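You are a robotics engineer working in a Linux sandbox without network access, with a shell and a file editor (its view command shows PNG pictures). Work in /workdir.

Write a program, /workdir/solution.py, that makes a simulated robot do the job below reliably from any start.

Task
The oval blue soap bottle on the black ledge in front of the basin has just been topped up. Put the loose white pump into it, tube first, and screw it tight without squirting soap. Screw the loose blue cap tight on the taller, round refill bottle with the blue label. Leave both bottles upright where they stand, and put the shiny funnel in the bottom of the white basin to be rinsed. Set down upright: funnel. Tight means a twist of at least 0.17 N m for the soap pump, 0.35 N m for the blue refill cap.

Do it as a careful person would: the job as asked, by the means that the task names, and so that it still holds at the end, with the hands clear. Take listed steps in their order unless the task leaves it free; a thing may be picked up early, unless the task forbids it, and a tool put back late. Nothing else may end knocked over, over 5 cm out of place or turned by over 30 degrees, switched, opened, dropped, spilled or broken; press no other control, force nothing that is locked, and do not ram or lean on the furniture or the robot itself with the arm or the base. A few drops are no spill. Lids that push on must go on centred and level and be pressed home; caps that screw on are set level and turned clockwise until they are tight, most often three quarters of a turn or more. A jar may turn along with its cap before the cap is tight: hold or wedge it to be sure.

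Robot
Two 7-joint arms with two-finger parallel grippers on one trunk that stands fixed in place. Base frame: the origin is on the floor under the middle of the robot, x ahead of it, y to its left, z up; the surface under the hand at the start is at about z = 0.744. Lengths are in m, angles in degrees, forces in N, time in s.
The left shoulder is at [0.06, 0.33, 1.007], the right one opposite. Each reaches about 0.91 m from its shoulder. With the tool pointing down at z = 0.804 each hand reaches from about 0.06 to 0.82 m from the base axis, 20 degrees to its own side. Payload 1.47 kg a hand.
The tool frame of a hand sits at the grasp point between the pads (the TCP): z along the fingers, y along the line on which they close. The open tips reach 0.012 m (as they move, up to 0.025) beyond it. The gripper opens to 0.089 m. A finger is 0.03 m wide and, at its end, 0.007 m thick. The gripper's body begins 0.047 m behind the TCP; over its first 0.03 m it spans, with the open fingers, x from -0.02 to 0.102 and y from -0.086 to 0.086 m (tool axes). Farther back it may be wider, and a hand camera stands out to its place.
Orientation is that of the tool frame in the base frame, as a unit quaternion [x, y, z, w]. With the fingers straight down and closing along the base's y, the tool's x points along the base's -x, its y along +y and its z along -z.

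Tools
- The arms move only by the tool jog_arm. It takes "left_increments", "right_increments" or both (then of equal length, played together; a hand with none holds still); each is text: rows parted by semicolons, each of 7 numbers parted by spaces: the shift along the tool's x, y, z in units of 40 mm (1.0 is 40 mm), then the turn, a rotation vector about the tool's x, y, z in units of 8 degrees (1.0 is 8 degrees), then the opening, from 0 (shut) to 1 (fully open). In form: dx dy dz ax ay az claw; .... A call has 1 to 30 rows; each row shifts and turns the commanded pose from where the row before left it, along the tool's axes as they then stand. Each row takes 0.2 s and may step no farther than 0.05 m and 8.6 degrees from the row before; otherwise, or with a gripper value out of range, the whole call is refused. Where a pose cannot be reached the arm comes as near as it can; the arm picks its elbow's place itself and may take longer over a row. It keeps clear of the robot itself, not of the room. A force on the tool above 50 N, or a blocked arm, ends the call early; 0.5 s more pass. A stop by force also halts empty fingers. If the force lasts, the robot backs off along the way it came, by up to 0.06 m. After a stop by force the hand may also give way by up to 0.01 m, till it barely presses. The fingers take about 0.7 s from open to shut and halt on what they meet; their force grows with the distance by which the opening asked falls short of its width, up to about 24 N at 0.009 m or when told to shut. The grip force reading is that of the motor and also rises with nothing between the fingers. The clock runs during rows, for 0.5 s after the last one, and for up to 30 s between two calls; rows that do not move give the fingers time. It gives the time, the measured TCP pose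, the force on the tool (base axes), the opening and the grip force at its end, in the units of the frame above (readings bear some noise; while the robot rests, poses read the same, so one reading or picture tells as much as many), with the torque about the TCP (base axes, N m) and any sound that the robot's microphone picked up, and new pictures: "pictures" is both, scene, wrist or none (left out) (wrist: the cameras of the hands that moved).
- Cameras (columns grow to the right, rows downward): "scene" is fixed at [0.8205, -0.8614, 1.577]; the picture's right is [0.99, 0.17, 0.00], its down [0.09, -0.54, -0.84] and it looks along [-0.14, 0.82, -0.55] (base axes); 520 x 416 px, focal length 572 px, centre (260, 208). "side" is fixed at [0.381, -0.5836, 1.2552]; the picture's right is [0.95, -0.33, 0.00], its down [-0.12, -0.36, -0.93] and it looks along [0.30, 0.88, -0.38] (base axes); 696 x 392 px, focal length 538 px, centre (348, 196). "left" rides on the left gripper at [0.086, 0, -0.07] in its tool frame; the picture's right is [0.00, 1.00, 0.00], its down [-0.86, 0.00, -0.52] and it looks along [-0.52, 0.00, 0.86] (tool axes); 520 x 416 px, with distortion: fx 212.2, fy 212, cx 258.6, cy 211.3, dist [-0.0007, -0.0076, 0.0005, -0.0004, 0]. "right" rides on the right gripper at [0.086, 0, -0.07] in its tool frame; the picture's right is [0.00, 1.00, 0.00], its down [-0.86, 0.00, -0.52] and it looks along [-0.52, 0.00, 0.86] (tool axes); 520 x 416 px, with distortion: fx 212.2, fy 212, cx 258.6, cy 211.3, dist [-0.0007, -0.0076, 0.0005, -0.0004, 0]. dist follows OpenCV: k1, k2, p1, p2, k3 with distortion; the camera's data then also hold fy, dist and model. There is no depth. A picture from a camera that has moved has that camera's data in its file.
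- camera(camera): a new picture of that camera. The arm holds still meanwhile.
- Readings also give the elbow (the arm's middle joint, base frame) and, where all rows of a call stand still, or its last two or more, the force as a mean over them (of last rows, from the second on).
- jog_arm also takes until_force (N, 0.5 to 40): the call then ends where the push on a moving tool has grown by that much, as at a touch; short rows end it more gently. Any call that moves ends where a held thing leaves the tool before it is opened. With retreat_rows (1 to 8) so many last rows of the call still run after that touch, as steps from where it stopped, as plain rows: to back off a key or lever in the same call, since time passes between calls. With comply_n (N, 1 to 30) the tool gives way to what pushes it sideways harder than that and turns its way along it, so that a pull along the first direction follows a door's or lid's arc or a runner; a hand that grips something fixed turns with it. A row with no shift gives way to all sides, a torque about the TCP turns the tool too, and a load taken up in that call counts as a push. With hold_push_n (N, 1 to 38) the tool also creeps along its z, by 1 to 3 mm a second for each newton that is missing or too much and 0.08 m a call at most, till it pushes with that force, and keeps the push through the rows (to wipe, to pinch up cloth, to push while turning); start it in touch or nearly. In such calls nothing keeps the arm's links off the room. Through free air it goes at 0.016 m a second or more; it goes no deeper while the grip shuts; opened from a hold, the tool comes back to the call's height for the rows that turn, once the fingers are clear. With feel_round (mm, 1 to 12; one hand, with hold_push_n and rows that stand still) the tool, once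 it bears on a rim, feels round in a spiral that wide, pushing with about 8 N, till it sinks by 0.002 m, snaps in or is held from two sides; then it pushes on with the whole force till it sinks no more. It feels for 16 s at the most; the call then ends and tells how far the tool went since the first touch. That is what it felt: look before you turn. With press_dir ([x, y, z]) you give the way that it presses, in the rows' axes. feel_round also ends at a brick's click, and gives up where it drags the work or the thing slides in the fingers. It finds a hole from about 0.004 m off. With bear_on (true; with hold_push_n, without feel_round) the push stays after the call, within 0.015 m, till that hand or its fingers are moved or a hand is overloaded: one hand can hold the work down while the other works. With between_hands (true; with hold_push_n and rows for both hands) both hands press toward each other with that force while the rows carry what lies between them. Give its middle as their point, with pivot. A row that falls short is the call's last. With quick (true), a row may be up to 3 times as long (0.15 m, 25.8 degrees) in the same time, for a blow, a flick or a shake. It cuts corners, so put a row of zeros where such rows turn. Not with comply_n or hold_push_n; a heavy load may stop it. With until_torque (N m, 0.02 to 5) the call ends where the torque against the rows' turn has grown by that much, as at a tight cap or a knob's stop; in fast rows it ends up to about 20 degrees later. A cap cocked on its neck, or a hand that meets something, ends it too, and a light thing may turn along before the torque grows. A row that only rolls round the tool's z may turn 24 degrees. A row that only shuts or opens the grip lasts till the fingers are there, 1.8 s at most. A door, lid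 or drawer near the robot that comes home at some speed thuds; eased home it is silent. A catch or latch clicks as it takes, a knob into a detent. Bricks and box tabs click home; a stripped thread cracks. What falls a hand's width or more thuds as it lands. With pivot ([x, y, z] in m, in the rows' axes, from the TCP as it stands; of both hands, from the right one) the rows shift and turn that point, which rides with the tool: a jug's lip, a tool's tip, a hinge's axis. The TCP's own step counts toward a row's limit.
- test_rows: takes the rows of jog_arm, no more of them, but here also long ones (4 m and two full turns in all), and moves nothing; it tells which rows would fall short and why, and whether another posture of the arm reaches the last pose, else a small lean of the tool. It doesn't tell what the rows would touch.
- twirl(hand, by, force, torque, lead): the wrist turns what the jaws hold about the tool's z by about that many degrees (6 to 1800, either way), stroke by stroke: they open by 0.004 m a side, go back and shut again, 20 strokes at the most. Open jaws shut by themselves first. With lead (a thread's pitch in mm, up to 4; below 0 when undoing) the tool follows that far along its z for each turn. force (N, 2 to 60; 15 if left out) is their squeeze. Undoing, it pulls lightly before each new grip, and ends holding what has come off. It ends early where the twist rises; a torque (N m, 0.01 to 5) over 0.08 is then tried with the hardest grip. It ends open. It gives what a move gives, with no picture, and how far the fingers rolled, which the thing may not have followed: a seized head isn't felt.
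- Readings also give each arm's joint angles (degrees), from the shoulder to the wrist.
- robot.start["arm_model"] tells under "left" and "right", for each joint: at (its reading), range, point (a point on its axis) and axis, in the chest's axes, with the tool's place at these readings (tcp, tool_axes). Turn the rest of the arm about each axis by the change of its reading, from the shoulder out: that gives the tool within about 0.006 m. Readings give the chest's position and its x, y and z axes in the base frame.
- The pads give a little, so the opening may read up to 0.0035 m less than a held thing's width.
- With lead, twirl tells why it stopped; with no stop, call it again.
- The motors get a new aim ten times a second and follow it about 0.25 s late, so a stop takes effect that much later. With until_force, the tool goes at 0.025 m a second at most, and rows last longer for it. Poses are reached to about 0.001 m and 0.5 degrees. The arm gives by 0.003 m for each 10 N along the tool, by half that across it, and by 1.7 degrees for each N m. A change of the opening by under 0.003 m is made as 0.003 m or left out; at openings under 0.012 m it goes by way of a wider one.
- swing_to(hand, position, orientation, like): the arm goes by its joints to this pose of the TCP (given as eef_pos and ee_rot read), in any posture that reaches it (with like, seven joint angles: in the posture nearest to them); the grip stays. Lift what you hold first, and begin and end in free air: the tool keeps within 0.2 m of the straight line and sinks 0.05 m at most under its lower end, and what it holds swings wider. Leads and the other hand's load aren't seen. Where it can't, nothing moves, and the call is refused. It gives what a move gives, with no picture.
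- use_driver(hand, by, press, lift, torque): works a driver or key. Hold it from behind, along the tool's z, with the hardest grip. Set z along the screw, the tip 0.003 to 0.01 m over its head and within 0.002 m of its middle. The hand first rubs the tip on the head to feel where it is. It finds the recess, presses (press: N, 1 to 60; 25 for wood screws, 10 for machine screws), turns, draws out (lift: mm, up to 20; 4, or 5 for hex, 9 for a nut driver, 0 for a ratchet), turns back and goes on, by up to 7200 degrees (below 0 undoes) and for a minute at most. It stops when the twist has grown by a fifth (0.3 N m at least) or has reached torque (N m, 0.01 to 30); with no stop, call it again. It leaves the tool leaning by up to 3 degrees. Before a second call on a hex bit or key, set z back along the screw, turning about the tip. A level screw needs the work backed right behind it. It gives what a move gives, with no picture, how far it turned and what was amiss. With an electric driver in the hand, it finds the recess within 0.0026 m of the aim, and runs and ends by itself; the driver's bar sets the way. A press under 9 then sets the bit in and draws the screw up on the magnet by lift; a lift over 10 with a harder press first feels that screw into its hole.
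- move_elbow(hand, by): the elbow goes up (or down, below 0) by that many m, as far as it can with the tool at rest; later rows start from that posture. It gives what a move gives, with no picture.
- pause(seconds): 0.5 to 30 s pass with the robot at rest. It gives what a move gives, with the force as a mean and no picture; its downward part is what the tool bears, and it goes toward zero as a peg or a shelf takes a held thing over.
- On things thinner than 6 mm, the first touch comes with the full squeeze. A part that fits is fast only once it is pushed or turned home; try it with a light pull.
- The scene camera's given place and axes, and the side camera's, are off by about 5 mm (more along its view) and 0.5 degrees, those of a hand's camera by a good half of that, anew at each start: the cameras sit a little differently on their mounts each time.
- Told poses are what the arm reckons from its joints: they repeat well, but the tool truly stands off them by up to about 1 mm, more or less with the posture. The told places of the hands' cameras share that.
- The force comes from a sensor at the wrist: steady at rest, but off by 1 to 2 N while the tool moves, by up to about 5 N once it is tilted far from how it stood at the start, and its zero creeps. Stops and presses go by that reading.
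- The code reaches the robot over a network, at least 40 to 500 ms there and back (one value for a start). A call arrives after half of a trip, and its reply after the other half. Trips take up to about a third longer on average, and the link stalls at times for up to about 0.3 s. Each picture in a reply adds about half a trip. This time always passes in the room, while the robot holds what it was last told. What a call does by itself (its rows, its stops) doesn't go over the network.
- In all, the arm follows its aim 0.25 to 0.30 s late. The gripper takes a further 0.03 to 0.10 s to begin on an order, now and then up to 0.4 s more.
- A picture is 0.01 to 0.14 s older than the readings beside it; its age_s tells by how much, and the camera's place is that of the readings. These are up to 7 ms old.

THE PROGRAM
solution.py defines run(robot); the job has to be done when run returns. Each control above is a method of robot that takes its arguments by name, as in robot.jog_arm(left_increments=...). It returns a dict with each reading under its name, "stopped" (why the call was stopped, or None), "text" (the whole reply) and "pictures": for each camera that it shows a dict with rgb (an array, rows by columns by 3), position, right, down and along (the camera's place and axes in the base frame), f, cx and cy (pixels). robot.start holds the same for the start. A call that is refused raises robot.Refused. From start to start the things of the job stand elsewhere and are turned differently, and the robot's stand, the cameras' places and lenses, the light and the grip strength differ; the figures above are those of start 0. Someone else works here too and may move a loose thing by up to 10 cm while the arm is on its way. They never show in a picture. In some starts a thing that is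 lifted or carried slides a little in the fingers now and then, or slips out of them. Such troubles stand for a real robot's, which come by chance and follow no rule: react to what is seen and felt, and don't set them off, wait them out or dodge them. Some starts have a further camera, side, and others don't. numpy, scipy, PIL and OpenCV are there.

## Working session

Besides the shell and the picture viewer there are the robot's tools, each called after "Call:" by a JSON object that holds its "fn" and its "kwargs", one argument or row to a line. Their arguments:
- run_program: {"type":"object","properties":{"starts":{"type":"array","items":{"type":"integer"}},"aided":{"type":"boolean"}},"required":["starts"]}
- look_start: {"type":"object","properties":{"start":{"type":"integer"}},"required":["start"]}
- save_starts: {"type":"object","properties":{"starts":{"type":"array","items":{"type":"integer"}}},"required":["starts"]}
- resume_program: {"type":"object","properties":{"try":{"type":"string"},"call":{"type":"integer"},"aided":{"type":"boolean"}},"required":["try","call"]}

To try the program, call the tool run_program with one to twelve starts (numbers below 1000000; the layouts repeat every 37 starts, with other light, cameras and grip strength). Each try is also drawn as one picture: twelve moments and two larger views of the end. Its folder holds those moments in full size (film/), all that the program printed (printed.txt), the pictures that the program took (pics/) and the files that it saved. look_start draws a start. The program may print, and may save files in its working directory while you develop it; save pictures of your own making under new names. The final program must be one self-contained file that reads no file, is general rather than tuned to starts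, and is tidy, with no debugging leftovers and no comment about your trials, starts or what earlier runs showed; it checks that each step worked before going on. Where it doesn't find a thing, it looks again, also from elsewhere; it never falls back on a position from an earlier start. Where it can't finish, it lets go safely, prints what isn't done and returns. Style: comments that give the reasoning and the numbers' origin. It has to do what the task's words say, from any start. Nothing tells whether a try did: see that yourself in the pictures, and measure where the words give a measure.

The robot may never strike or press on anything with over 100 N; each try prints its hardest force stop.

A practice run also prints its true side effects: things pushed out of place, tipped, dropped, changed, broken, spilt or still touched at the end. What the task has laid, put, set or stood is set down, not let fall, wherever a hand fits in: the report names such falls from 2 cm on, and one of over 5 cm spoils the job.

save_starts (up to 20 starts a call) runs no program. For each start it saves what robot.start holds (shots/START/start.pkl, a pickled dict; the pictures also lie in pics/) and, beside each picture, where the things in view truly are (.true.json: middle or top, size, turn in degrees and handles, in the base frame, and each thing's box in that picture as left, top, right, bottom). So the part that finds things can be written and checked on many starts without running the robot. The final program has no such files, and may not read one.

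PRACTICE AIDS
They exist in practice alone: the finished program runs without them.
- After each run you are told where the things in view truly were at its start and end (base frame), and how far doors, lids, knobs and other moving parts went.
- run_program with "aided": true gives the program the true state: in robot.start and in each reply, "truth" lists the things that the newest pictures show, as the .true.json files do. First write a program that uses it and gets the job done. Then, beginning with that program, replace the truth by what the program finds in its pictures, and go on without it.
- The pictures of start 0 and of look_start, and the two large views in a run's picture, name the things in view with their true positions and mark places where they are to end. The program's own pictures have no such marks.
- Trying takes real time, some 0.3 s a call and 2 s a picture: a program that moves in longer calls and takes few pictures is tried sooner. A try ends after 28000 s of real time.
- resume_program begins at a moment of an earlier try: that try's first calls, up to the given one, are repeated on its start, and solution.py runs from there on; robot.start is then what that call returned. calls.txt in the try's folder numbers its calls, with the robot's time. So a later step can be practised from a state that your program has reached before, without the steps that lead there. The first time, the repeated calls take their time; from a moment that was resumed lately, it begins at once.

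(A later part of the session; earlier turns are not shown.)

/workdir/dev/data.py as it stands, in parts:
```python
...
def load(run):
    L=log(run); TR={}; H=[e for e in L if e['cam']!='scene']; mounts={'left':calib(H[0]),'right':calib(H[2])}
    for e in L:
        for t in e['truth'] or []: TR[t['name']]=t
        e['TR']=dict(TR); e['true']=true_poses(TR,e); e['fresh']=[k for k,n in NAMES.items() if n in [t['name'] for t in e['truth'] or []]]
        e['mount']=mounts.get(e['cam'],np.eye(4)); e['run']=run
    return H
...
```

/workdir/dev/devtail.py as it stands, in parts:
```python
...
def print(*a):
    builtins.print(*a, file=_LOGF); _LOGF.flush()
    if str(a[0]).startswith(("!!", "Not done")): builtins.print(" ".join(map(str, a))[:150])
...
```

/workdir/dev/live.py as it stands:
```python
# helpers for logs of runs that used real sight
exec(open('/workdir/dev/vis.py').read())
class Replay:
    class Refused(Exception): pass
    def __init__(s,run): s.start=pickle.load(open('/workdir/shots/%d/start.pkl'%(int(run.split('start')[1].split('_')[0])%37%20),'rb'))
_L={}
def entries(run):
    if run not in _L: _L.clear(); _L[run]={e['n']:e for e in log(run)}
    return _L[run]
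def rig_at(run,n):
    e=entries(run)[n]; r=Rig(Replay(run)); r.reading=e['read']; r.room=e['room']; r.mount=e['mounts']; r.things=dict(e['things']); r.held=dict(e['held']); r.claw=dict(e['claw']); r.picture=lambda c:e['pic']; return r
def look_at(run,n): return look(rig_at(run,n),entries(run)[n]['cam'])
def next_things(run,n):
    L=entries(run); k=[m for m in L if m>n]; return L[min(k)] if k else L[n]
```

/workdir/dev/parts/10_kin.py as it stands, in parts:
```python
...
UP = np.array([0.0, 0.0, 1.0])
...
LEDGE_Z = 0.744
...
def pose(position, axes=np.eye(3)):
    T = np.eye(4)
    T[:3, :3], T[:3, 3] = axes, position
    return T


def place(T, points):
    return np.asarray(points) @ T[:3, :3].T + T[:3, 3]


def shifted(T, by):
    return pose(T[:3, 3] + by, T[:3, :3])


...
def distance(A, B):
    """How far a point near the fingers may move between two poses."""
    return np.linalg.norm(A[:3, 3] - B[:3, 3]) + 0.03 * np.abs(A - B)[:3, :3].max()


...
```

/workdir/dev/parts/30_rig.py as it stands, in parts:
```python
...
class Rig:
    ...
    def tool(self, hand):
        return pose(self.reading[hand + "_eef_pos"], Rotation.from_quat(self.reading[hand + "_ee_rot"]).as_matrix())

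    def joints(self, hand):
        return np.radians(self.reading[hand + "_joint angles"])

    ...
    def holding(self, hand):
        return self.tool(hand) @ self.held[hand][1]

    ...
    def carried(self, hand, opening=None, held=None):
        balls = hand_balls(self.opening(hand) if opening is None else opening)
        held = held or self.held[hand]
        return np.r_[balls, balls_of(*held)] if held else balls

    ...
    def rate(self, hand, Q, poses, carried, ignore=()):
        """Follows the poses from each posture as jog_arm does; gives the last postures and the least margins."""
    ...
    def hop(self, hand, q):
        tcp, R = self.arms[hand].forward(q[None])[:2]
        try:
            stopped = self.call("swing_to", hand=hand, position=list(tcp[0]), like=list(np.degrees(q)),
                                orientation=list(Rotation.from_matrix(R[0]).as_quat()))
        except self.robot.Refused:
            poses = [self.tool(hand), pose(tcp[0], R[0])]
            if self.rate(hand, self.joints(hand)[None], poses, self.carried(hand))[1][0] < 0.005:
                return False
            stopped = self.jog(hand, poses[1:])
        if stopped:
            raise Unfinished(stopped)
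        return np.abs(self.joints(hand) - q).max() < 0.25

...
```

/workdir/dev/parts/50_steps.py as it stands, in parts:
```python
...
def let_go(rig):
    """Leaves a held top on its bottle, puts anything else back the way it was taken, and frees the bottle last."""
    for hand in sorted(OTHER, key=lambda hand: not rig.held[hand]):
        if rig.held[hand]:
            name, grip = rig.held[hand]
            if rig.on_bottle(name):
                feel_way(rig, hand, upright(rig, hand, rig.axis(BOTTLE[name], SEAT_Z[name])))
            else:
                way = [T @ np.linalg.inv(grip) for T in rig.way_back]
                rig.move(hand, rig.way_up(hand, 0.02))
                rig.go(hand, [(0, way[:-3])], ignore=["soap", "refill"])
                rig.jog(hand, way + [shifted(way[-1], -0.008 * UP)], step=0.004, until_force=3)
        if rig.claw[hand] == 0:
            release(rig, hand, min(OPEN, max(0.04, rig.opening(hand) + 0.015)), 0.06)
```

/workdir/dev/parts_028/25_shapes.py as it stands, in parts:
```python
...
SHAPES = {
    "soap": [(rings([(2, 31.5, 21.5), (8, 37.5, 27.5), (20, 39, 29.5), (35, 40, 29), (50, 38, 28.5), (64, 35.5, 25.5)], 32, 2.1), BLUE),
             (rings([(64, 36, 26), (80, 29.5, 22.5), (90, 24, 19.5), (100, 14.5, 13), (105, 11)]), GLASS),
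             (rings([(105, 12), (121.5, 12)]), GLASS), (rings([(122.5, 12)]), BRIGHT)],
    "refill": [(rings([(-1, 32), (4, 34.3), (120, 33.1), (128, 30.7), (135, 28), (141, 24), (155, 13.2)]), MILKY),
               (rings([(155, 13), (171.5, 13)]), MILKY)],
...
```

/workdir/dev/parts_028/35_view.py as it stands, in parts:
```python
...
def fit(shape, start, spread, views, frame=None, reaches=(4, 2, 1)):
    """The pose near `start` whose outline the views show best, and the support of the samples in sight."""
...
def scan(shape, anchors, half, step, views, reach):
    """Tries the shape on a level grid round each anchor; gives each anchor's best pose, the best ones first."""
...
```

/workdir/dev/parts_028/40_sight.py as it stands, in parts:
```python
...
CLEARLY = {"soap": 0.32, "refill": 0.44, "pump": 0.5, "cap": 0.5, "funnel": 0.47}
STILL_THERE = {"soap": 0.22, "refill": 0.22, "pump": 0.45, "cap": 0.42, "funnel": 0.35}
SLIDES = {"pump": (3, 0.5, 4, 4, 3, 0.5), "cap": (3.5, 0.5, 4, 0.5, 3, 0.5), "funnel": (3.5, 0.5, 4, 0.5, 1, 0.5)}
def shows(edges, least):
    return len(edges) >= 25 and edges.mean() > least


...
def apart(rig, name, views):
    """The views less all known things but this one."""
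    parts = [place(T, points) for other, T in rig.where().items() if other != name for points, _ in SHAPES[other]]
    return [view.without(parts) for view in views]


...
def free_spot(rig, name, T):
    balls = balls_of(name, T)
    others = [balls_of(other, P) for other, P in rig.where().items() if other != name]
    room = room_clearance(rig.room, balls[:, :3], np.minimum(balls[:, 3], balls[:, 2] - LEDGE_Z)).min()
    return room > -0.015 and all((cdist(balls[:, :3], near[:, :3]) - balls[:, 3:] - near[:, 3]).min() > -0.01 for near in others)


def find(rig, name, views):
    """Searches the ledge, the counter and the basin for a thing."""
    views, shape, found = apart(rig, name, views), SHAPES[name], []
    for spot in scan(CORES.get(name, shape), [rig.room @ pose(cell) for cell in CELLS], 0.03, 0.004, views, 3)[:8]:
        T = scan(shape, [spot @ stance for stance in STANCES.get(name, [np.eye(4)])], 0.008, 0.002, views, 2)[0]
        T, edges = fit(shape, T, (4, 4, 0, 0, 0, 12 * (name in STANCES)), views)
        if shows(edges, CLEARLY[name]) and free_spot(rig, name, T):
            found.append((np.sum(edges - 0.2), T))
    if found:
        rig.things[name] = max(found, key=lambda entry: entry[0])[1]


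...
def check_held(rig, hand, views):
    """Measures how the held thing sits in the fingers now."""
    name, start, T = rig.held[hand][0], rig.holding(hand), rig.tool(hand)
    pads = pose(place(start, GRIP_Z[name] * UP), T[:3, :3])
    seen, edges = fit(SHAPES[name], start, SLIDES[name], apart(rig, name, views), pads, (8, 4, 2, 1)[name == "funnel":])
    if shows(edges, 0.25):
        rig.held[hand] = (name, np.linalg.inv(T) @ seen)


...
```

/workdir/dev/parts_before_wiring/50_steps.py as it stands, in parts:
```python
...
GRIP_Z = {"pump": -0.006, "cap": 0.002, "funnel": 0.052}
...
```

```bash
cd /workdir; grep -h -B1 "^cpu\|XXXX" /dev/null; for f in runs/028*/log.txt runs/034*/log.txt; do grep "confirm funnel" $f | tail -1 | awk '{printf "%s ", $3}'; done; echo; cat > /tmp/s3.py <<'E'
exec(open('/workdir/dev/live.py').read())
res=[]
for d in sorted(glob.glob('runs/034*')+glob.glob('runs/028_start4[1-4]')):
    run=d[5:]; L=entries(run); n=max(L); r=rig_at(run,n); v=look_at(run,n); T0=r.things['funnel']
    vs=apart(r,'funnel',[v]); out=[]
    for sh in ([0,0,0],[.045,0,0],[-.045,0,0],[0,.045,0],[0,-.045,0]):
        T=scan(SHAPES['funnel'],[shifted(T0,sh)],.01,.002,vs,3)[0]; T,e=fit(SHAPES['funnel'],T,(3,3,0,0,0,0),vs); out.append(e.mean() if len(e) else 0)
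    del r.things['funnel']; find(r,'funnel',[v])
    print(run,np.array(out),'funnel' in r.things and np.round((r.things['funnel']-T0)[:3,3]*1000))
E
python3 /tmp/s3.py
```

```text
0.50/105 0.48/101 0.55/102 0.49/88 0.53/104 0.11/90 0.52/103 0.50/103 0.54/100 0.53/102 0.50/102 0.46/102 0.49/105 0.50/94 0.53/104 0.52/96 0.55/103 0.39/98 0.53/103 0.45/101 
028_start41 [0.55 0.13 0.17 0.16 0.13] [ 7. -2.  0.]
028_start43 [0.49 0.15 0.17 0.12 0.21] [1. 2. 0.]
028_start44 [0.53 0.22 0.23 0.25 0.25] [ 0. -2.  0.]
034_start37 [0.49 0.18 0.17 0.12 0.25] [-0.  0. -0.]
034_start43 [0.5  0.13 0.17 0.13 0.21] [2. 2. 0.]
034_start45 [0.53 0.14 0.16 0.19 0.16] [-1. -2.  0.]
034_start49 [0.52 0.17 0.2  0.14 0.27] [7. 4. 0.]
034_start52 [0.55 0.16 0.2  0.2  0.18] [-1. -2.  0.]
034_start53 [0.39 0.18 0.13 0.15 0.19] False
034_start54 [0.53 0.17 0.17 0.22 0.21] [ 0. -3. -0.]
034_start55 [0.45 0.1  0.06 0.09 0.1 ] False
```

```bash
cd /workdir; python3 - <<'E'
import sys,re; sys.path.insert(0,'dev'); from rep import rep
rep('40_sight.py','"cap": 0.42, "funnel": 0.35}','"cap": 0.42, "funnel": 0.3}')
rep('40_sight.py','''        if shows(edges, CLEARLY[name]) and free_spot(rig, name, T):''','''        faint = name in ("pump", "funnel") and spot[2, 3] > LEDGE_Z
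        if shows(edges, CLEARLY[name] * (0.75 if faint else 1)) and free_spot(rig, name, T):''')
rep('40_sight.py','''    name, start, T = rig.held[hand][0], rig.holding(hand), rig.tool(hand)
    pads = pose(place(start, GRIP_Z[name] * UP), T[:3, :3])
    seen, edges = fit(SHAPES[name], start, SLIDES[name], apart(rig, name, views), pads, (8, 4, 2, 1)[name == "funnel":])
    if shows(edges, 0.25):
        rig.held[hand] = (name, np.linalg.inv(T) @ seen)
''','''    name, T = rig.held[hand][0], rig.tool(hand)
    views = apart(rig, name, views)
    for attempt in range(3):
        start = rig.holding(hand)
        pads = pose(place(start, GRIP_Z[name] * UP), T[:3, :3])
        seen, edges = fit(SHAPES[name], start, SLIDES[name], views, pads, (8, 4, 2, 1)[name == "funnel":])
        if shows(edges, 0.25):
            rig.held[hand] = (name, np.linalg.inv(T) @ seen)
        if distance(start, rig.holding(hand)) < 0.005:
            return
''')
rep('30_rig.py','''            poses = [self.tool(hand), pose(tcp[0], R[0])]
            if self.rate(hand, self.joints(hand)[None], poses, self.carried(hand))[1][0] < 0.005:
                return False
''','''            poses, now = [self.tool(hand), pose(tcp[0], R[0])], self.joints(hand)
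            if self.rate(hand, now[None], poses, self.carried(hand))[1][0] < 0.005:
                return np.abs(q - now).max() > 0.6 and self.hop(hand, (now + q) / 2) and self.hop(hand, q)
''')
rep('50_steps.py','''            else:
                way = [T @ np.linalg.inv(grip) for T in rig.way_back]''','''            elif len(rig.way_back) > 1:
                way = [T @ np.linalg.inv(grip) for T in rig.way_back]''')
E
dev/exp.sh
```

```text
(no output)
```

Call:
{"fn": "run_program", "kwargs": {
  "starts": [56,74,75,76,77,78,79,80,81,82,83,84],
  "aided": true
}}

```text
start 56: the program ran to its end; ended at 391 s after 210 calls; force stops 0; side effects: none; picture: runs/035_start56/film.png
truly, at the start (base frame, m): blue soap bottle middle [0.516, 0.257, 0.805], turned -96.0 degrees; soap refill bottle middle [0.523, 0.084, 0.83], turned 32.0 degrees; funnel middle [0.503, 0.431, 0.783], turned 9.0 degrees; basin top [0.766, 0.27, 0.78], turned -90.0 degrees; blue refill cap middle [0.5, 0.34, 0.753], turned -90.0 degrees; soap pump head middle [0.504, 0.139, 0.755], slid to -0.0 (shut 0.0, open 0.011); soap pump middle [0.538, 0.215, 0.758], turned -19.0 degrees
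truly, at the end (base frame, m): blue soap bottle middle [0.518, 0.256, 0.805], turned -97.0 degrees; soap refill bottle middle [0.523, 0.084, 0.83], turned 31.0 degrees; funnel middle [0.733, 0.339, 0.821], turned -155.0 degrees; basin top [0.766, 0.27, 0.78], turned -90.0 degrees; spare pump head middle [0.521, -0.351, 0.895], slid to -0.0 (shut 0.0, open 0.011); soap pump head middle [0.516, 0.265, 0.895], slid to -0.0 (shut 0.0, open 0.011); spare pump middle [0.53, -0.35, 0.813], turned -82.0 degrees; blue refill cap middle [0.523, 0.084, 0.91], turned -142.0 degrees; soap pump middle [0.518, 0.256, 0.813], turned -167.0 degrees; clear spare bottle middle [0.53, -0.35, 0.805], turned -82.0 degrees
truly, parts that move: soap pump head slides from 0 (shut) to 11 (open) mm: -0 at the start, -0 to -0 on the way, -0 at the end; spare pump head slides from 0 (shut) to 11 (open) mm: -0 at the start, -0 to -0 on the way, -0 at the end; tap knob turns from 0 (shut) to 90 (open) degrees: 0 at the start, 0 to 0 on the way, 0 at the end

start 74: the program ran to its end; ended at 397 s after 218 calls; force stops 0; side effects: none; picture: runs/035_start74/film.png
truly, at the start (base frame, m): blue soap bottle middle [0.666, 0.157, 0.805], turned -96.0 degrees; soap refill bottle middle [0.656, -0.031, 0.83], turned 98.0 degrees; funnel middle [0.718, 0.34, 0.783], turned -15.0 degrees; basin top [0.916, 0.17, 0.78], turned -90.0 degrees; blue refill cap middle [0.65, 0.24, 0.753], turned -90.0 degrees
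truly, at the end (base frame, m): blue soap bottle middle [0.667, 0.159, 0.805], turned -96.0 degrees; soap refill bottle middle [0.656, -0.031, 0.83], turned 99.0 degrees; funnel middle [0.89, 0.091, 0.821], turned -75.0 degrees; basin top [0.916, 0.17, 0.78], turned -90.0 degrees; spare pump head middle [0.671, -0.451, 0.895], slid to -0.0 (shut 0.0, open 0.011)
truly, parts that move: spare pump head slides from 0 (shut) to 11 (open) mm: -0 at the start, -0 to -0 on the way, -0 at the end; tap knob turns from 0 (shut) to 90 (open) degrees: 0 at the start, 0 to 0 on the way, 0 at the end; soap pump head slides from 0 (shut) to 11 (open) mm: -0 at the start, -0 to -0 on the way, -0 at the end

start 75: the program ran to its end; ended at 88 s after 7 calls; force stops 0; side effects: none; picture: runs/035_start75/film.png
truly, at the start (base frame, m): blue soap bottle middle [0.566, 0.207, 0.805], turned -96.0 degrees; soap refill bottle middle [0.569, 0.032, 0.83], turned -165.0 degrees; funnel middle [0.593, 0.433, 0.783], turned 72.0 degrees; basin top [0.816, 0.22, 0.78], turned -90.0 degrees; soap pump head middle [0.554, 0.089, 0.755], slid to -0.0 (shut 0.0, open 0.011); soap pump middle [0.588, 0.165, 0.758], turned -19.0 degrees; spare pump head middle [0.571, -0.401, 0.895], slid to -0.0 (shut 0.0, open 0.011)
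truly, at the end (base frame, m): blue soap bottle middle [0.566, 0.207, 0.805], turned -96.0 degrees; soap refill bottle middle [0.569, 0.032, 0.83], turned -165.0 degrees; funnel middle [0.593, 0.433, 0.783], turned 72.0 degrees; basin top [0.816, 0.22, 0.78], turned -90.0 degrees; spare pump head middle [0.571, -0.401, 0.895], slid to -0.0 (shut 0.0, open 0.011); spare pump middle [0.58, -0.4, 0.813], turned -82.0 degrees
truly, parts that move: soap pump head slides from 0 (shut) to 11 (open) mm: -0 at the start, -0 to -0 on the way, -0 at the end; spare pump head slides from 0 (shut) to 11 (open) mm: -0 at the start, -0 to -0 on the way, -0 at the end
!! #2 survey the left arm finds no free way
!! #3 survey the left arm finds no free way
!! #4 survey the left arm finds no free way
!! #5 survey the left arm finds no free way
!! #6 survey the left arm finds no free way
Not done: the whole job, since the left arm finds no free way.

start 76: the program ran to its end; ended at 474 s after 233 calls; force stops 0; side effects: none; picture: runs/035_start76/film.png
truly, at the start (base frame, m): blue soap bottle middle [0.616, 0.207, 0.805], turned -96.0 degrees; soap refill bottle middle [0.635, 0.039, 0.83], turned 126.0 degrees; funnel middle [0.601, 0.409, 0.783], turned -22.0 degrees; basin top [0.866, 0.22, 0.78], turned -90.0 degrees; soap pump head middle [0.604, 0.089, 0.755], slid to -0.0 (shut 0.0, open 0.011); blue refill cap middle [0.6, 0.29, 0.753], turned -90.0 degrees; soap pump middle [0.638, 0.165, 0.758], turned -19.0 degrees
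truly, at the end (base frame, m): blue soap bottle middle [0.62, 0.207, 0.805], turned -98.0 degrees; soap refill bottle middle [0.634, 0.039, 0.83], turned 127.0 degrees; funnel middle [0.844, 0.289, 0.82], turned -68.0 degrees; basin top [0.866, 0.22, 0.78], turned -90.0 degrees; spare pump head middle [0.621, -0.401, 0.895], slid to -0.0 (shut 0.0, open 0.011); soap pump head middle [0.618, 0.216, 0.895], slid to -0.0 (shut 0.0, open 0.011)
truly, parts that move: soap pump head slides from 0 (shut) to 11 (open) mm: -0 at the start, -0 to -0 on the way, -0 at the end; spare pump head slides from 0 (shut) to 11 (open) mm: -0 at the start, -0 to -0 on the way, -0 at the end; tap knob turns from 0 (shut) to 90 (open) degrees: 0 at the start, 0 to 0 on the way, 0 at the end
!! #192 rinse_funnel the funnel is not where it was

start 77: the program ran to its end; ended at 407 s after 206 calls; force stops 0; side effects: none; picture: runs/035_start77/film.png
truly, at the start (base frame, m): blue soap bottle middle [0.566, 0.257, 0.805], turned -96.0 degrees; soap refill bottle middle [0.59, 0.013, 0.83], turned 55.0 degrees; funnel middle [0.612, 0.474, 0.783], turned -117.0 degrees; basin top [0.816, 0.27, 0.78], turned -90.0 degrees; blue refill cap middle [0.55, 0.34, 0.753], turned -90.0 degrees; spare pump head middle [0.571, -0.351, 0.895], slid to -0.0 (shut 0.0, open 0.011); soap pump middle [0.588, 0.215, 0.758], turned -19.0 degrees; soap pump head middle [0.554, 0.139, 0.755], slid to -0.0 (shut 0.0, open 0.011); spare pump middle [0.58, -0.35, 0.813], turned -82.0 degrees
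truly, at the end (base frame, m): blue soap bottle middle [0.569, 0.257, 0.805], turned -91.0 degrees; soap refill bottle middle [0.59, 0.012, 0.83], turned 56.0 degrees; funnel middle [0.787, 0.336, 0.82], turned -103.0 degrees; basin top [0.816, 0.27, 0.78], turned -90.0 degrees; spare pump head middle [0.571, -0.351, 0.895], slid to -0.0 (shut 0.0, open 0.011); soap pump head middle [0.564, 0.264, 0.895], slid to -0.0 (shut 0.0, open 0.011); spare pump middle [0.58, -0.35, 0.813], turned -82.0 degrees; soap pump middle [0.569, 0.257, 0.813], turned -145.0 degrees
truly, parts that move: spare pump head slides from 0 (shut) to 11 (open) mm: -0 at the start, -0 to -0 on the way, -0 at the end; soap pump head slides from 0 (shut) to 11 (open) mm: -0 at the start, -0 to -0 on the way, -0 at the end; tap knob turns from 0 (shut) to 90 (open) degrees: 0 at the start, 0 to 0 on the way, 0 at the end

start 78: the program ran to its end; ended at 408 s after 230 calls; force stops 0; side effects: none; picture: runs/035_start78/film.png
truly, at the start (base frame, m): blue soap bottle middle [0.516, 0.207, 0.805], turned -96.0 degrees; soap refill bottle middle [0.524, -0.01, 0.83], turned 169.0 degrees; funnel middle [0.519, 0.434, 0.783], turned 41.0 degrees; basin top [0.766, 0.22, 0.78], turned -90.0 degrees; blue refill cap middle [0.5, 0.29, 0.753], turned -90.0 degrees; soap pump head middle [0.504, 0.089, 0.755], slid to -0.0 (shut 0.0, open 0.011); soap pump middle [0.538, 0.165, 0.758], turned -19.0 degrees; spare pump head middle [0.521, -0.401, 0.895], slid to -0.0 (shut 0.0, open 0.011); spare pump middle [0.53, -0.4, 0.813], turned -82.0 degrees
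truly, at the end (base frame, m): blue soap bottle middle [0.519, 0.208, 0.805], turned -97.0 degrees; soap refill bottle middle [0.523, -0.01, 0.83], turned 165.0 degrees; funnel middle [0.744, 0.144, 0.82], turned -32.0 degrees; basin top [0.766, 0.22, 0.78], turned -90.0 degrees; spare pump head middle [0.521, -0.401, 0.895], slid to -0.0 (shut 0.0, open 0.011); soap pump head middle [0.517, 0.217, 0.895], slid to -0.0 (shut 0.0, open 0.011); spare pump middle [0.53, -0.4, 0.813], turned -82.0 degrees; soap pump middle [0.519, 0.208, 0.813], turned -167.0 degrees; blue refill cap middle [0.523, -0.01, 0.91], turned -130.0 degrees; clear spare bottle middle [0.53, -0.4, 0.805], turned -82.0 degrees
truly, parts that move: soap pump head slides from 0 (shut) to 11 (open) mm: -0 at the start, -0 to -0 on the way, -0 at the end; spare pump head slides from 0 (shut) to 11 (open) mm: -0 at the start, -0 to -0 on the way, -0 at the end; tap knob turns from 0 (shut) to 90 (open) degrees: 0 at the start, 0 to 0 on the way, 0 at the end

start 79: the program ran to its end; ended at 487 s after 238 calls; force stops 0; side effects: none; picture: runs/035_start79/film.png
truly, at the start (base frame, m): blue soap bottle middle [0.616, 0.207, 0.805], turned -96.0 degrees; soap refill bottle middle [0.622, -0.024, 0.83], turned -129.0 degrees; funnel middle [0.678, 0.414, 0.783], turned 106.0 degrees; basin top [0.866, 0.22, 0.78], turned -90.0 degrees; soap pump head middle [0.604, 0.089, 0.755], slid to -0.0 (shut 0.0, open 0.011)
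truly, at the end (base frame, m): blue soap bottle middle [0.619, 0.206, 0.805], turned -95.0 degrees; soap refill bottle middle [0.622, -0.023, 0.83], turned -130.0 degrees; funnel middle [0.846, 0.294, 0.82], turned 18.0 degrees; basin top [0.866, 0.22, 0.78], turned -90.0 degrees; spare pump head middle [0.621, -0.401, 0.895], slid to -0.0 (shut 0.0, open 0.011); soap pump head middle [0.616, 0.214, 0.895], slid to -0.0 (shut 0.0, open 0.011); spare pump middle [0.63, -0.4, 0.813], turned -82.0 degrees
truly, parts that move: soap pump head slides from 0 (shut) to 11 (open) mm: -0 at the start, -0 to -0 on the way, -0 at the end; spare pump head slides from 0 (shut) to 11 (open) mm: -0 at the start, -0 to -0 on the way, -0 at the end; tap knob turns from 0 (shut) to 90 (open) degrees: 0 at the start, 0 to 0 on the way, 0 at the end
!! #193 rinse_funnel the funnel is not where it was

start 80: the program ran to its end; ended at 492 s after 266 calls; force stops 0; side effects: none; picture: runs/035_start80/film.png
truly, at the start (base frame, m): blue soap bottle middle [0.666, 0.157, 0.805], turned -96.0 degrees; soap refill bottle middle [0.681, -0.016, 0.83], turned -98.0 degrees; funnel middle [0.666, 0.4, 0.783], turned -157.0 degrees; basin top [0.916, 0.17, 0.78], turned -90.0 degrees; soap pump head middle [0.654, 0.039, 0.755], slid to -0.0 (shut 0.0, open 0.011); blue refill cap middle [0.65, 0.24, 0.753], turned -90.0 degrees
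truly, at the end (base frame, m): blue soap bottle middle [0.67, 0.157, 0.805], turned -98.0 degrees; soap refill bottle middle [0.681, -0.015, 0.83], turned -100.0 degrees; funnel middle [0.894, 0.248, 0.82], turned 113.0 degrees; basin top [0.916, 0.17, 0.78], turned -90.0 degrees
truly, parts that move: soap pump head slides from 0 (shut) to 11 (open) mm: -0 at the start, -0 to -0 on the way, -0 at the end; spare pump head slides from 0 (shut) to 11 (open) mm: -0 at the start, -0 to -0 on the way, -0 at the end; tap knob turns from 0 (shut) to 90 (open) degrees: 0 at the start, 0 to 0 on the way, 0 at the end

start 81: the program ran to its end; ended at 449 s after 227 calls; force stops 0; side effects: none; picture: runs/035_start81/film.png
truly, at the start (base frame, m): blue soap bottle middle [0.516, 0.207, 0.805], turned -96.0 degrees; soap refill bottle middle [0.507, -0.034, 0.83], turned -54.0 degrees; funnel middle [0.507, 0.43, 0.783], turned 43.0 degrees; basin top [0.766, 0.22, 0.78], turned -90.0 degrees; soap pump head middle [0.504, 0.089, 0.755], slid to -0.0 (shut 0.0, open 0.011); soap pump middle [0.538, 0.165, 0.758], turned -19.0 degrees; blue refill cap middle [0.5, 0.29, 0.753], turned -90.0 degrees; spare pump head middle [0.521, -0.401, 0.895], slid to -0.0 (shut 0.0, open 0.011)
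truly, at the end (base frame, m): blue soap bottle middle [0.516, 0.206, 0.805], turned -96.0 degrees; soap refill bottle middle [0.506, -0.034, 0.83], turned -53.0 degrees; funnel middle [0.74, 0.287, 0.82], turned -58.0 degrees; basin top [0.766, 0.22, 0.78], turned -90.0 degrees; spare pump head middle [0.521, -0.401, 0.895], slid to -0.0 (shut 0.0, open 0.011); soap pump head middle [0.513, 0.214, 0.895], slid to -0.0 (shut 0.0, open 0.011); spare pump middle [0.53, -0.4, 0.813], turned -82.0 degrees; blue refill cap middle [0.506, -0.034, 0.91], turned 161.0 degrees; soap pump middle [0.517, 0.206, 0.813], turned -156.0 degrees; clear spare bottle middle [0.53, -0.4, 0.805], turned -82.0 degrees
truly, parts that move: soap pump head slides from 0 (shut) to 11 (open) mm: -0 at the start, -0 to -0 on the way, -0 at the end; spare pump head slides from 0 (shut) to 11 (open) mm: -0 at the start, -0 to -0 on the way, -0 at the end; tap knob turns from 0 (shut) to 90 (open) degrees: 0 at the start, 0 to 0 on the way, 0 at the end
!! #179 rinse_funnel the funnel is not where it was

start 82: the program ran to its end; ended at 468 s after 262 calls; force stops 0; side effects: none; picture: runs/035_start82/film.png
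truly, at the start (base frame, m): blue soap bottle middle [0.516, 0.207, 0.805], turned -96.0 degrees; soap refill bottle middle [0.536, 0.019, 0.83], turned -118.0 degrees; funnel middle [0.55, 0.382, 0.783], turned 91.0 degrees; basin top [0.766, 0.22, 0.78], turned -90.0 degrees; soap pump head middle [0.504, 0.089, 0.755], slid to -0.0 (shut 0.0, open 0.011); soap pump middle [0.538, 0.165, 0.758], turned -19.0 degrees; spare pump head middle [0.521, -0.401, 0.895], slid to -0.0 (shut 0.0, open 0.011); spare pump middle [0.53, -0.4, 0.813], turned -82.0 degrees; blue refill cap middle [0.5, 0.29, 0.753], turned -90.0 degrees
truly, at the end (base frame, m): blue soap bottle middle [0.519, 0.206, 0.805], turned -96.0 degrees; soap refill bottle middle [0.536, 0.02, 0.83], turned -118.0 degrees; funnel middle [0.777, 0.148, 0.82], turned 4.0 degrees; basin top [0.766, 0.22, 0.78], turned -90.0 degrees; spare pump head middle [0.521, -0.401, 0.895], slid to -0.0 (shut 0.0, open 0.011); soap pump head middle [0.518, 0.215, 0.895], slid to -0.0 (shut 0.0, open 0.011); spare pump middle [0.53, -0.4, 0.813], turned -82.0 degrees; soap pump middle [0.519, 0.206, 0.813], turned -173.0 degrees; clear spare bottle middle [0.53, -0.4, 0.805], turned -82.0 degrees; blue refill cap middle [0.536, 0.02, 0.91], turned -37.0 degrees
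truly, parts that move: soap pump head slides from 0 (shut) to 11 (open) mm: -0 at the start, -0 to -0 on the way, -0 at the end; spare pump head slides from 0 (shut) to 11 (open) mm: -0 at the start, -0 to -0 on the way, -0 at the end; tap knob turns from 0 (shut) to 90 (open) degrees: 0 at the start, 0 to 0 on the way, 0 at the end
!! #203 rinse_funnel the funnel is not where it was

start 83: the program ran to its end; ended at 451 s after 215 calls; force stops 0; side effects: none; picture: runs/035_start83/film.png
truly, at the start (base frame, m): blue soap bottle middle [0.516, 0.207, 0.805], turned -96.0 degrees; soap refill bottle middle [0.539, 0.0, 0.83], turned 14.0 degrees; funnel middle [0.498, 0.404, 0.783], turned 177.0 degrees; basin top [0.766, 0.22, 0.78], turned -90.0 degrees; blue refill cap middle [0.5, 0.29, 0.753], turned -90.0 degrees; soap pump middle [0.538, 0.165, 0.758], turned -19.0 degrees; soap pump head middle [0.504, 0.09, 0.755], slid to -0.0 (shut 0.0, open 0.011)
truly, at the end (base frame, m): blue soap bottle middle [0.517, 0.209, 0.805], turned -94.0 degrees; soap refill bottle middle [0.539, 0.0, 0.83], turned 15.0 degrees; funnel middle [0.741, 0.293, 0.82], turned 11.0 degrees; basin top [0.766, 0.22, 0.78], turned -90.0 degrees; spare pump head middle [0.522, -0.401, 0.895], slid to -0.0 (shut 0.0, open 0.011); soap pump head middle [0.513, 0.217, 0.895], slid to -0.0 (shut 0.0, open 0.011); spare pump middle [0.53, -0.4, 0.813], turned -82.0 degrees; soap pump middle [0.517, 0.209, 0.813], turned -156.0 degrees; clear spare bottle middle [0.53, -0.4, 0.805], turned -82.0 degrees; blue refill cap middle [0.539, 0.0, 0.91], turned 157.0 degrees
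truly, parts that move: soap pump head slides from 0 (shut) to 11 (open) mm: -0 at the start, -0 to -0 on the way, -0 at the end; spare pump head slides from 0 (shut) to 11 (open) mm: -0 at the start, -0 to -0 on the way, -0 at the end; tap knob turns from 0 (shut) to 90 (open) degrees: 0 at the start, 0 to 0 on the way, 0 at the end

start 84: the program ran to its end; ended at 387 s after 217 calls; force stops 0; side effects: none; picture: runs/035_start84/film.png
truly, at the start (base frame, m): blue soap bottle middle [0.516, 0.207, 0.805], turned -96.0 degrees; soap refill bottle middle [0.532, -0.031, 0.83], turned -68.0 degrees; funnel middle [0.535, 0.429, 0.783], turned 111.0 degrees; basin top [0.766, 0.22, 0.78], turned -90.0 degrees; soap pump head middle [0.504, 0.089, 0.755], slid to -0.0 (shut 0.0, open 0.011); soap pump middle [0.538, 0.165, 0.758], turned -19.0 degrees; blue refill cap middle [0.5, 0.29, 0.753], turned -90.0 degrees
truly, at the end (base frame, m): blue soap bottle middle [0.517, 0.207, 0.805], turned -96.0 degrees; soap refill bottle middle [0.531, -0.031, 0.83], turned -69.0 degrees; funnel middle [0.747, 0.15, 0.82], turned 63.0 degrees; basin top [0.766, 0.22, 0.78], turned -90.0 degrees; spare pump head middle [0.521, -0.401, 0.895], slid to -0.0 (shut 0.0, open 0.011); soap pump head middle [0.513, 0.214, 0.895], slid to -0.0 (shut 0.0, open 0.011); spare pump middle [0.53, -0.4, 0.813], turned -82.0 degrees; blue refill cap middle [0.531, -0.031, 0.91], turned -172.0 degrees; soap pump middle [0.517, 0.207, 0.813], turned -147.0 degrees; clear spare bottle middle [0.53, -0.4, 0.805], turned -82.0 degrees
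truly, parts that move: soap pump head slides from 0 (shut) to 11 (open) mm: -0 at the start, -0 to -0 on the way, -0 at the end; spare pump head slides from 0 (shut) to 11 (open) mm: -0 at the start, -0 to -0 on the way, -0 at the end; tap knob turns from 0 (shut) to 90 (open) degrees: 0 at the start, 0 to 0 on the way, 0 at the end
```

```bash
cd /workdir; cut -c1-200 runs/035_start75/log.txt | head -14; python3 dev/summ.py runs/035* | grep -v "check_top pump weak" | cut -c1-200
```

```text
== survey cpu 0
   find_basin basin 0.60/842 0.60/842    [0.8164 0.2245]
#1 7.5 swing_to right  [0.3577, -0.3041, 1.1762] q [4, -30, 0, 110, 0, 100, 0] dq 1 F [-0.2, 0.4, 0.1] M [-0.07, -0.04, 0.0] w 0.0887 0.1  
#2 9.0 jog_arm left  [0.1677, 0.835, 1.0271] q [-145, 31, 85, 97, -31, 82, 124]  F [0.1, 0.0, 0.0] M [0.0, 0.01, 0.01] w 0.0499 0.0  
!! #2 survey the left arm finds no free way
#3 snap scene 
== let_go cpu 17
== survey cpu 17
!! #3 survey the left arm finds no free way
#4 snap scene 
== let_go cpu 35
== survey cpu 35
!! #4 survey the left arm finds no free way
#5 snap scene 
035_start56 pump:1 269 449 531/0.23 cap:1 209 399 457/0.49 Fmax 5 cpu 31.
035_start74 pump:1 239 449 533/0.26 cap:101 120 250 380 455/0.51 Fmax 5 cpu 33.
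035_start75  Fmax 0 cpu 80.
       !! #2 survey the left arm finds no free way
       !! #3 survey the left arm finds no free way
       !! #4 survey the left arm finds no free way
       !! #5 survey the left arm finds no free way
       !! #6 survey the left arm finds no free way
       Not done: the whole job, since the left arm finds no free way.
035_start76 pump:2 270 460 534/0.27 cap:101 199 399 459/0.52 Fmax 4 cpu 35.
       check_held cap weak 0.41/144
       confirm funnel weak 0.22/77
       !! #192 rinse_funnel the funnel is not where it was
035_start77 pump:2 280 460 532/0.23 cap:101 199 390 447/0.52 Fmax 6 cpu 25.
       confirm soap err [-3.  -0.4  0. ] 0.37/79
       confirm funnel weak 0.36/87
035_start78 pump:8 269 449 530/0.24 cap:101 229 419 465/0.51 Fmax 6 cpu 27.
035_start79 pump:1 280 459 533/0.25 cap:101 129 259 389 458/0.49 Fmax 6 cpu 43.
       confirm funnel weak 0.14/90
       !! #193 rinse_funnel the funnel is not where it was
035_start80 pump:12 280 459 534/0.28 cap:101 69 169 269 369 440/0.48 Fmax 5 cpu 47.
       check_held pump err [ 1.6 -0.9 -2.6] 0.59/219
       check_held pump err [ 1.8 -0.1 -3.1] 0.53/160
       check_held pump err [ 1.8 -0.6 -3.1] 0.53/157
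       check_held pump err [ 1.4 -0.6 -2.9] 0.52/158
       check_held pump err [ 1.9 -0.1 -4.2] 0.52/157
       check_held pump err [ 2.  -0.1 -3.4] 0.50/157
       check_held pump err [ 1.3 -0.8 -3.9] 0.54/162
       check_held pump err [ 1.  -0.5 -3.7] 0.54/156
       check_held pump err [ 2.2 -0.3 -3.9] 0.50/155
       check_held funnel weak 0.41/63
035_start81 pump:1 280 460 532/0.24 cap:101 120 320 447/0.50 Fmax 7 cpu 37.
       confirm funnel weak 0.10/69
       !! #179 rinse_funnel the funnel is not where it was
       check_held funnel err [-0.4  0.5  7.7] 0.45/98
035_start82 pump:4 270 449 532/0.24 cap:101 219 409 454/0.50 Fmax 5 cpu 35.
       check_held pump err [ 1.6  0.1 -3.4] 0.50/156
       confirm funnel weak 0.09/103
       !! #203 rinse_funnel the funnel is not where it was
       confirm funnel weak 0.41/106
035_start83 pump:2 279 459 532/0.25 cap:101 79 269 451/0.52 Fmax 6 cpu 26.
       confirm funnel err [-1.   4.4 -1. ] 0.53/99
035_start84 pump:1 290 470 532/0.25 cap:1 110 300 458/0.49 Fmax 6 cpu 30.
```

Call:
{"fn": "save_starts", "kwargs": {
  "starts": [75]
}}

```text
shots/75: start.pkl, pics/000_scene.true.json, pics/000_right.true.json, pics/000_left.true.json, pics/000_side.true.json
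```

```bash
cd /workdir; python3 - <<'E'
import pickle,glob,cv2,numpy as np,re
s=pickle.load(open('shots/75/start.pkl','rb'))
for k in s:
    if k not in('pictures','arm_model','text','truth'): print(k,s[k])
ims=[cv2.resize(p['rgb'][:,:,::-1],(520,416)) for p in s['pictures'].values()]
cv2.imwrite('/tmp/m.png',np.vstack([np.hstack(ims[:2]),np.hstack(ims[2:4])]))
for n in range(20):
    s=pickle.load(open(f'shots/{n}/start.pkl','rb')); print(n,s['left_eef_pos'],[round(v) for v in s['left_joint angles']],s['right_eef_pos'],[round(v) for v in s['right_joint angles']])
E
```

```text
stopped None
t 0.0
left_eef_pos [0.1677, 0.835, 1.0271]
left_ee_rot [0.0, 1.0, 0.0, 0.0]
left_contact_force [0.0, 0.0, 0.0]
left_wrist_torque [0.0, 0.0, 0.0]
left_gripper_width 0.0887
left_grip_force 0.1
left_joint angles [-145.3, 30.7, 85.1, 96.6, -30.9, 81.8, 123.9]
left_elbow [-0.036, 0.4599, 1.257]
right_eef_pos [0.3871, -0.0582, 1.0949]
right_ee_rot [0.0, 1.0, -0.001, 0.0]
right_contact_force [0.0, 0.0, 0.0]
right_wrist_torque [0.0, 0.0, 0.0]
right_gripper_width 0.0887
right_grip_force 0.1
right_joint angles [36.0, -10.1, 3.4, 106.8, 0.5, 83.4, -140.8]
right_elbow [0.0579, -0.3269, 1.305]
chest position [0.0, -0.0, 1.0068]
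chest axes [[1.0, -0.0002, 0.0], [0.0002, 1.0, 0.0], [0.0, 0.0, 1.0]]
0 [0.3442, 0.1869, 1.1542] [40, -28, -9, 112, -4, 96, -148] [0.5238, -0.081, 1.0616] [6, 10, 25, 90, -4, 81, -149]
1 [0.3698, 0.2781, 1.093] [26, -32, -12, 125, -6, 87, -164] [0.4631, -0.0132, 1.1097] [26, 8, 13, 84, -2, 88, -140]
2 [0.409, 0.3432, 1.0695] [-39, -29, 28, 124, 13, 83, 164] [0.4622, -0.0232, 1.1326] [26, 8, 13, 81, -2, 92, -141]
3 [0.4207, 0.3283, 1.0655] [-60, -36, 44, 122, 24, 86, 156] [0.3884, -0.0484, 1.0521] [36, -9, 4, 113, 1, 76, -140]
4 [0.3613, 0.3538, 1.0978] [-45, -40, 27, 125, 17, 91, 156] [0.4622, -0.0144, 1.122] [25, 8, 14, 82, -2, 90, -140]
5 [0.3449, 0.3084, 1.1058] [42, -42, -24, 126, -16, 93, -157] [0.3879, -0.0535, 1.1361] [36, -8, 4, 98, 1, 90, -140]
6 [0.4121, 0.3398, 1.059] [-65, -40, 45, 124, 28, 87, 151] [0.3818, -0.0876, 1.0568] [45, -15, -7, 118, -2, 77, -141]
7 [0.3794, 0.3385, 1.1381] [-54, -38, 33, 115, 19, 98, 156] [0.4625, -0.0002, 1.1013] [29, 9, 12, 84, -2, 87, -139]
8 [0.4895, 0.3791, 1.0648] [-30, -10, 22, 111, 4, 78, 170] [0.3893, -0.0404, 1.0771] [36, -8, 5, 107, 1, 81, -139]
9 [0.3951, 0.3583, 1.1047] [-57, -36, 36, 119, 20, 92, 154] [0.3916, -0.0103, 1.1483] [39, -1, 4, 88, 0, 93, -136]
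10 [0.3862, 0.363, 1.0535] [-36, -33, 23, 130, 12, 81, 161] [0.3864, -0.0609, 1.0938] [36, -10, 3, 107, 0, 83, -141]
11 [0.376, 0.2699, 1.1346] [21, -29, -7, 116, -3, 93, -165] [0.3888, -0.0461, 1.0589] [37, -9, 4, 111, 1, 78, -140]
12 [0.3332, 0.2059, 1.1199] [60, -37, -23, 121, -14, 94, -140] [0.4875, -0.095, 1.0883] [20, 2, 9, 95, 0, 83, -151]
13 [0.4086, 0.2166, 1.0933] [46, -24, -22, 117, -9, 85, -154] [0.3751, -0.1147, 1.1356] [56, -18, -17, 107, -5, 91, -140]
14 [0.4551, 0.3881, 1.053] [-24, -16, 14, 119, 4, 77, 168] [0.4626, 0.0181, 1.0871] [34, 11, 8, 83, -2, 85, -138]
15 [0.4042, 0.3485, 1.0477] [-62, -40, 43, 127, 26, 85, 151] [0.3873, -0.0617, 1.0723] [35, -11, 4, 111, 1, 80, -141]
16 [0.3871, 0.368, 1.0645] [-58, -39, 36, 127, 22, 86, 150] [0.463, 0.0021, 1.0992] [29, 10, 12, 84, -2, 87, -139]
17 [0.3574, 0.2932, 1.0901] [-50, -47, 35, 126, 25, 95, 158] [0.3918, -0.0021, 1.1244] [40, -1, 5, 92, 0, 89, -135]
18 [0.4366, 0.3947, 1.1535] [-81, -31, 49, 102, 23, 99, 148] [0.4603, -0.0542, 1.1151] [25, 2, 10, 90, 0, 88, -145]
19 [0.3836, 0.3843, 1.0944] [-59, -38, 34, 122, 20, 90, 149] [0.3898, 0.0398, 1.097] [44, 4, 5, 91, 0, 85, -131]
```

View /tmp/m.png

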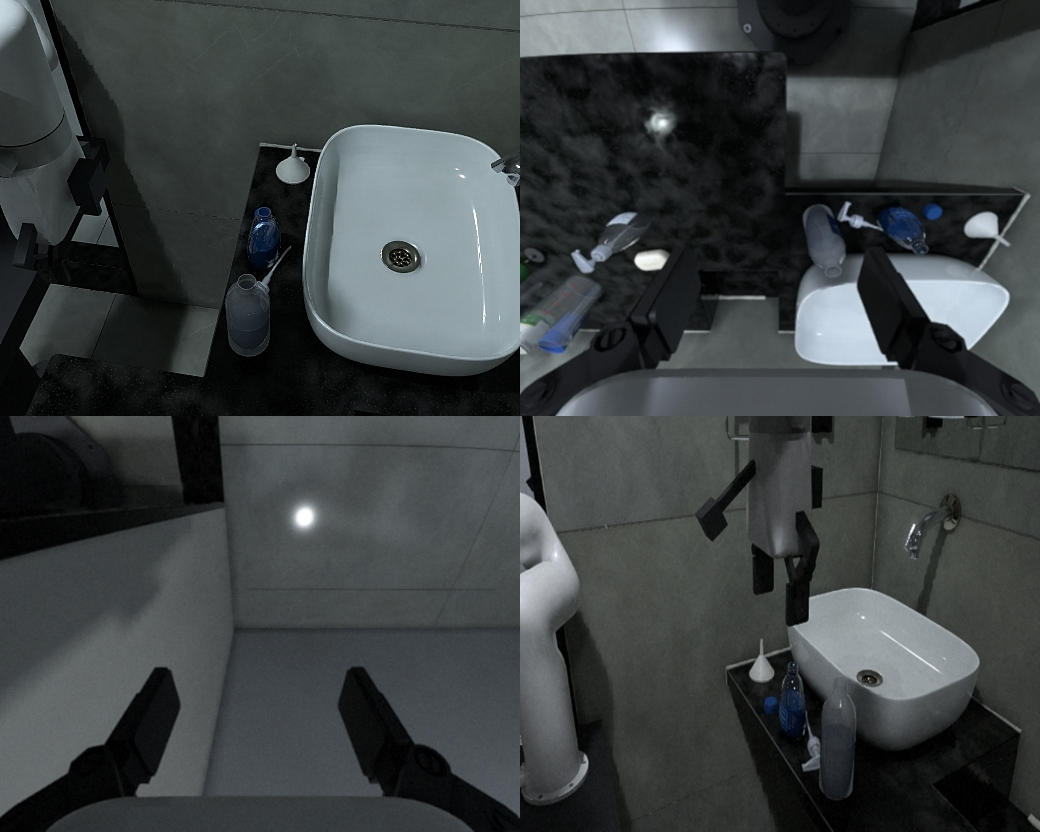

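Call:
{"fn": "save_starts", "kwargs": {
  "starts": [85,86,87,88,89,90,91,92,93,111,112,113,114,115,116,117,118,119,120,121]
}}

```text
shots/85: start.pkl, pics/000_scene.true.json, pics/000_right.true.json, pics/000_left.true.json, pics/000_side.true.json
shots/86: start.pkl, pics/000_scene.true.json, pics/000_right.true.json, pics/000_left.true.json, pics/000_side.true.json
shots/87: start.pkl, pics/000_scene.true.json, pics/000_right.true.json, pics/000_left.true.json, pics/000_side.true.json
shots/88: start.pkl, pics/000_scene.true.json, pics/000_right.true.json, pics/000_left.true.json, pics/000_side.true.json
shots/89: start.pkl, pics/000_scene.true.json, pics/000_right.true.json, pics/000_left.true.json, pics/000_side.true.json
shots/90: start.pkl, pics/000_scene.true.json, pics/000_right.true.json, pics/000_left.true.json, pics/000_side.true.json
shots/91: start.pkl, pics/000_scene.true.json, pics/000_right.true.json, pics/000_left.true.json, pics/000_side.true.json
shots/92: start.pkl, pics/000_scene.true.json, pics/000_right.true.json, pics/000_left.true.json, pics/000_side.true.json
shots/93: start.pkl, pics/000_scene.true.json, pics/000_right.true.json, pics/000_left.true.json, pics/000_side.true.json
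shots/111: start.pkl, pics/000_scene.true.json, pics/000_right.true.json, pics/000_left.true.json, pics/000_side.true.json
shots/112: start.pkl, pics/000_scene.true.json, pics/000_right.true.json, pics/000_left.true.json, pics/000_side.true.json
shots/113: start.pkl, pics/000_scene.true.json, pics/000_right.true.json, pics/000_left.true.json, pics/000_side.true.json
shots/114: start.pkl, pics/000_scene.true.json, pics/000_right.true.json, pics/000_left.true.json, pics/000_side.true.json
shots/115: start.pkl, pics/000_scene.true.json, pics/000_right.true.json, pics/000_left.true.json, pics/000_side.true.json
shots/116: start.pkl, pics/000_scene.true.json, pics/000_right.true.json, pics/000_left.true.json, pics/000_side.true.json
shots/117: start.pkl, pics/000_scene.true.json, pics/000_right.true.json, pics/000_left.true.json, pics/000_side.true.json
shots/118: start.pkl, pics/000_scene.true.json, pics/000_right.true.json, pics/000_left.true.json, pics/000_side.true.json
shots/119: start.pkl, pics/000_scene.true.json, pics/000_right.true.json, pics/000_left.true.json, pics/000_side.true.json
shots/120: start.pkl, pics/000_scene.true.json, pics/000_right.true.json, pics/000_left.true.json, pics/000_side.true.json
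shots/121: start.pkl, pics/000_scene.true.json, pics/000_right.true.json, pics/000_left.true.json, pics/000_side.true.json
```

Call:
{"fn": "save_starts", "kwargs": {
  "starts": [122,123,124,125,126,127,128,129,130,148,149,150,151,152,153,154,155,156,157,158]
}}

```text
shots/122: start.pkl, pics/000_scene.true.json, pics/000_right.true.json, pics/000_left.true.json, pics/000_side.true.json
shots/123: start.pkl, pics/000_scene.true.json, pics/000_right.true.json, pics/000_left.true.json, pics/000_side.true.json
shots/124: start.pkl, pics/000_scene.true.json, pics/000_right.true.json, pics/000_left.true.json, pics/000_side.true.json
shots/125: start.pkl, pics/000_scene.true.json, pics/000_right.true.json, pics/000_left.true.json, pics/000_side.true.json
shots/126: start.pkl, pics/000_scene.true.json, pics/000_right.true.json, pics/000_left.true.json, pics/000_side.true.json
shots/127: start.pkl, pics/000_scene.true.json, pics/000_right.true.json, pics/000_left.true.json, pics/000_side.true.json
shots/128: start.pkl, pics/000_scene.true.json, pics/000_right.true.json, pics/000_left.true.json, pics/000_side.true.json
shots/129: start.pkl, pics/000_scene.true.json, pics/000_right.true.json, pics/000_left.true.json, pics/000_side.true.json
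shots/130: start.pkl, pics/000_scene.true.json, pics/000_right.true.json, pics/000_left.true.json, pics/000_side.true.json
shots/148: start.pkl, pics/000_scene.true.json, pics/000_right.true.json, pics/000_left.true.json, pics/000_side.true.json
shots/149: start.pkl, pics/000_scene.true.json, pics/000_right.true.json, pics/000_left.true.json, pics/000_side.true.json
shots/150: start.pkl, pics/000_scene.true.json, pics/000_right.true.json, pics/000_left.true.json, pics/000_side.true.json
shots/151: start.pkl, pics/000_scene.true.json, pics/000_right.true.json, pics/000_left.true.json, pics/000_side.true.json
shots/152: start.pkl, pics/000_scene.true.json, pics/000_right.true.json, pics/000_left.true.json, pics/000_side.true.json
shots/153: start.pkl, pics/000_scene.true.json, pics/000_right.true.json, pics/000_left.true.json, pics/000_side.true.json
shots/154: start.pkl, pics/000_scene.true.json, pics/000_right.true.json, pics/000_left.true.json, pics/000_side.true.json
shots/155: start.pkl, pics/000_scene.true.json, pics/000_right.true.json, pics/000_left.true.json, pics/000_side.true.json
shots/156: start.pkl, pics/000_scene.true.json, pics/000_right.true.json, pics/000_left.true.json, pics/000_side.true.json
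shots/157: start.pkl, pics/000_scene.true.json, pics/000_right.true.json, pics/000_left.true.json, pics/000_side.true.json
shots/158: start.pkl, pics/000_scene.true.json, pics/000_right.true.json, pics/000_left.true.json, pics/000_side.true.json
```

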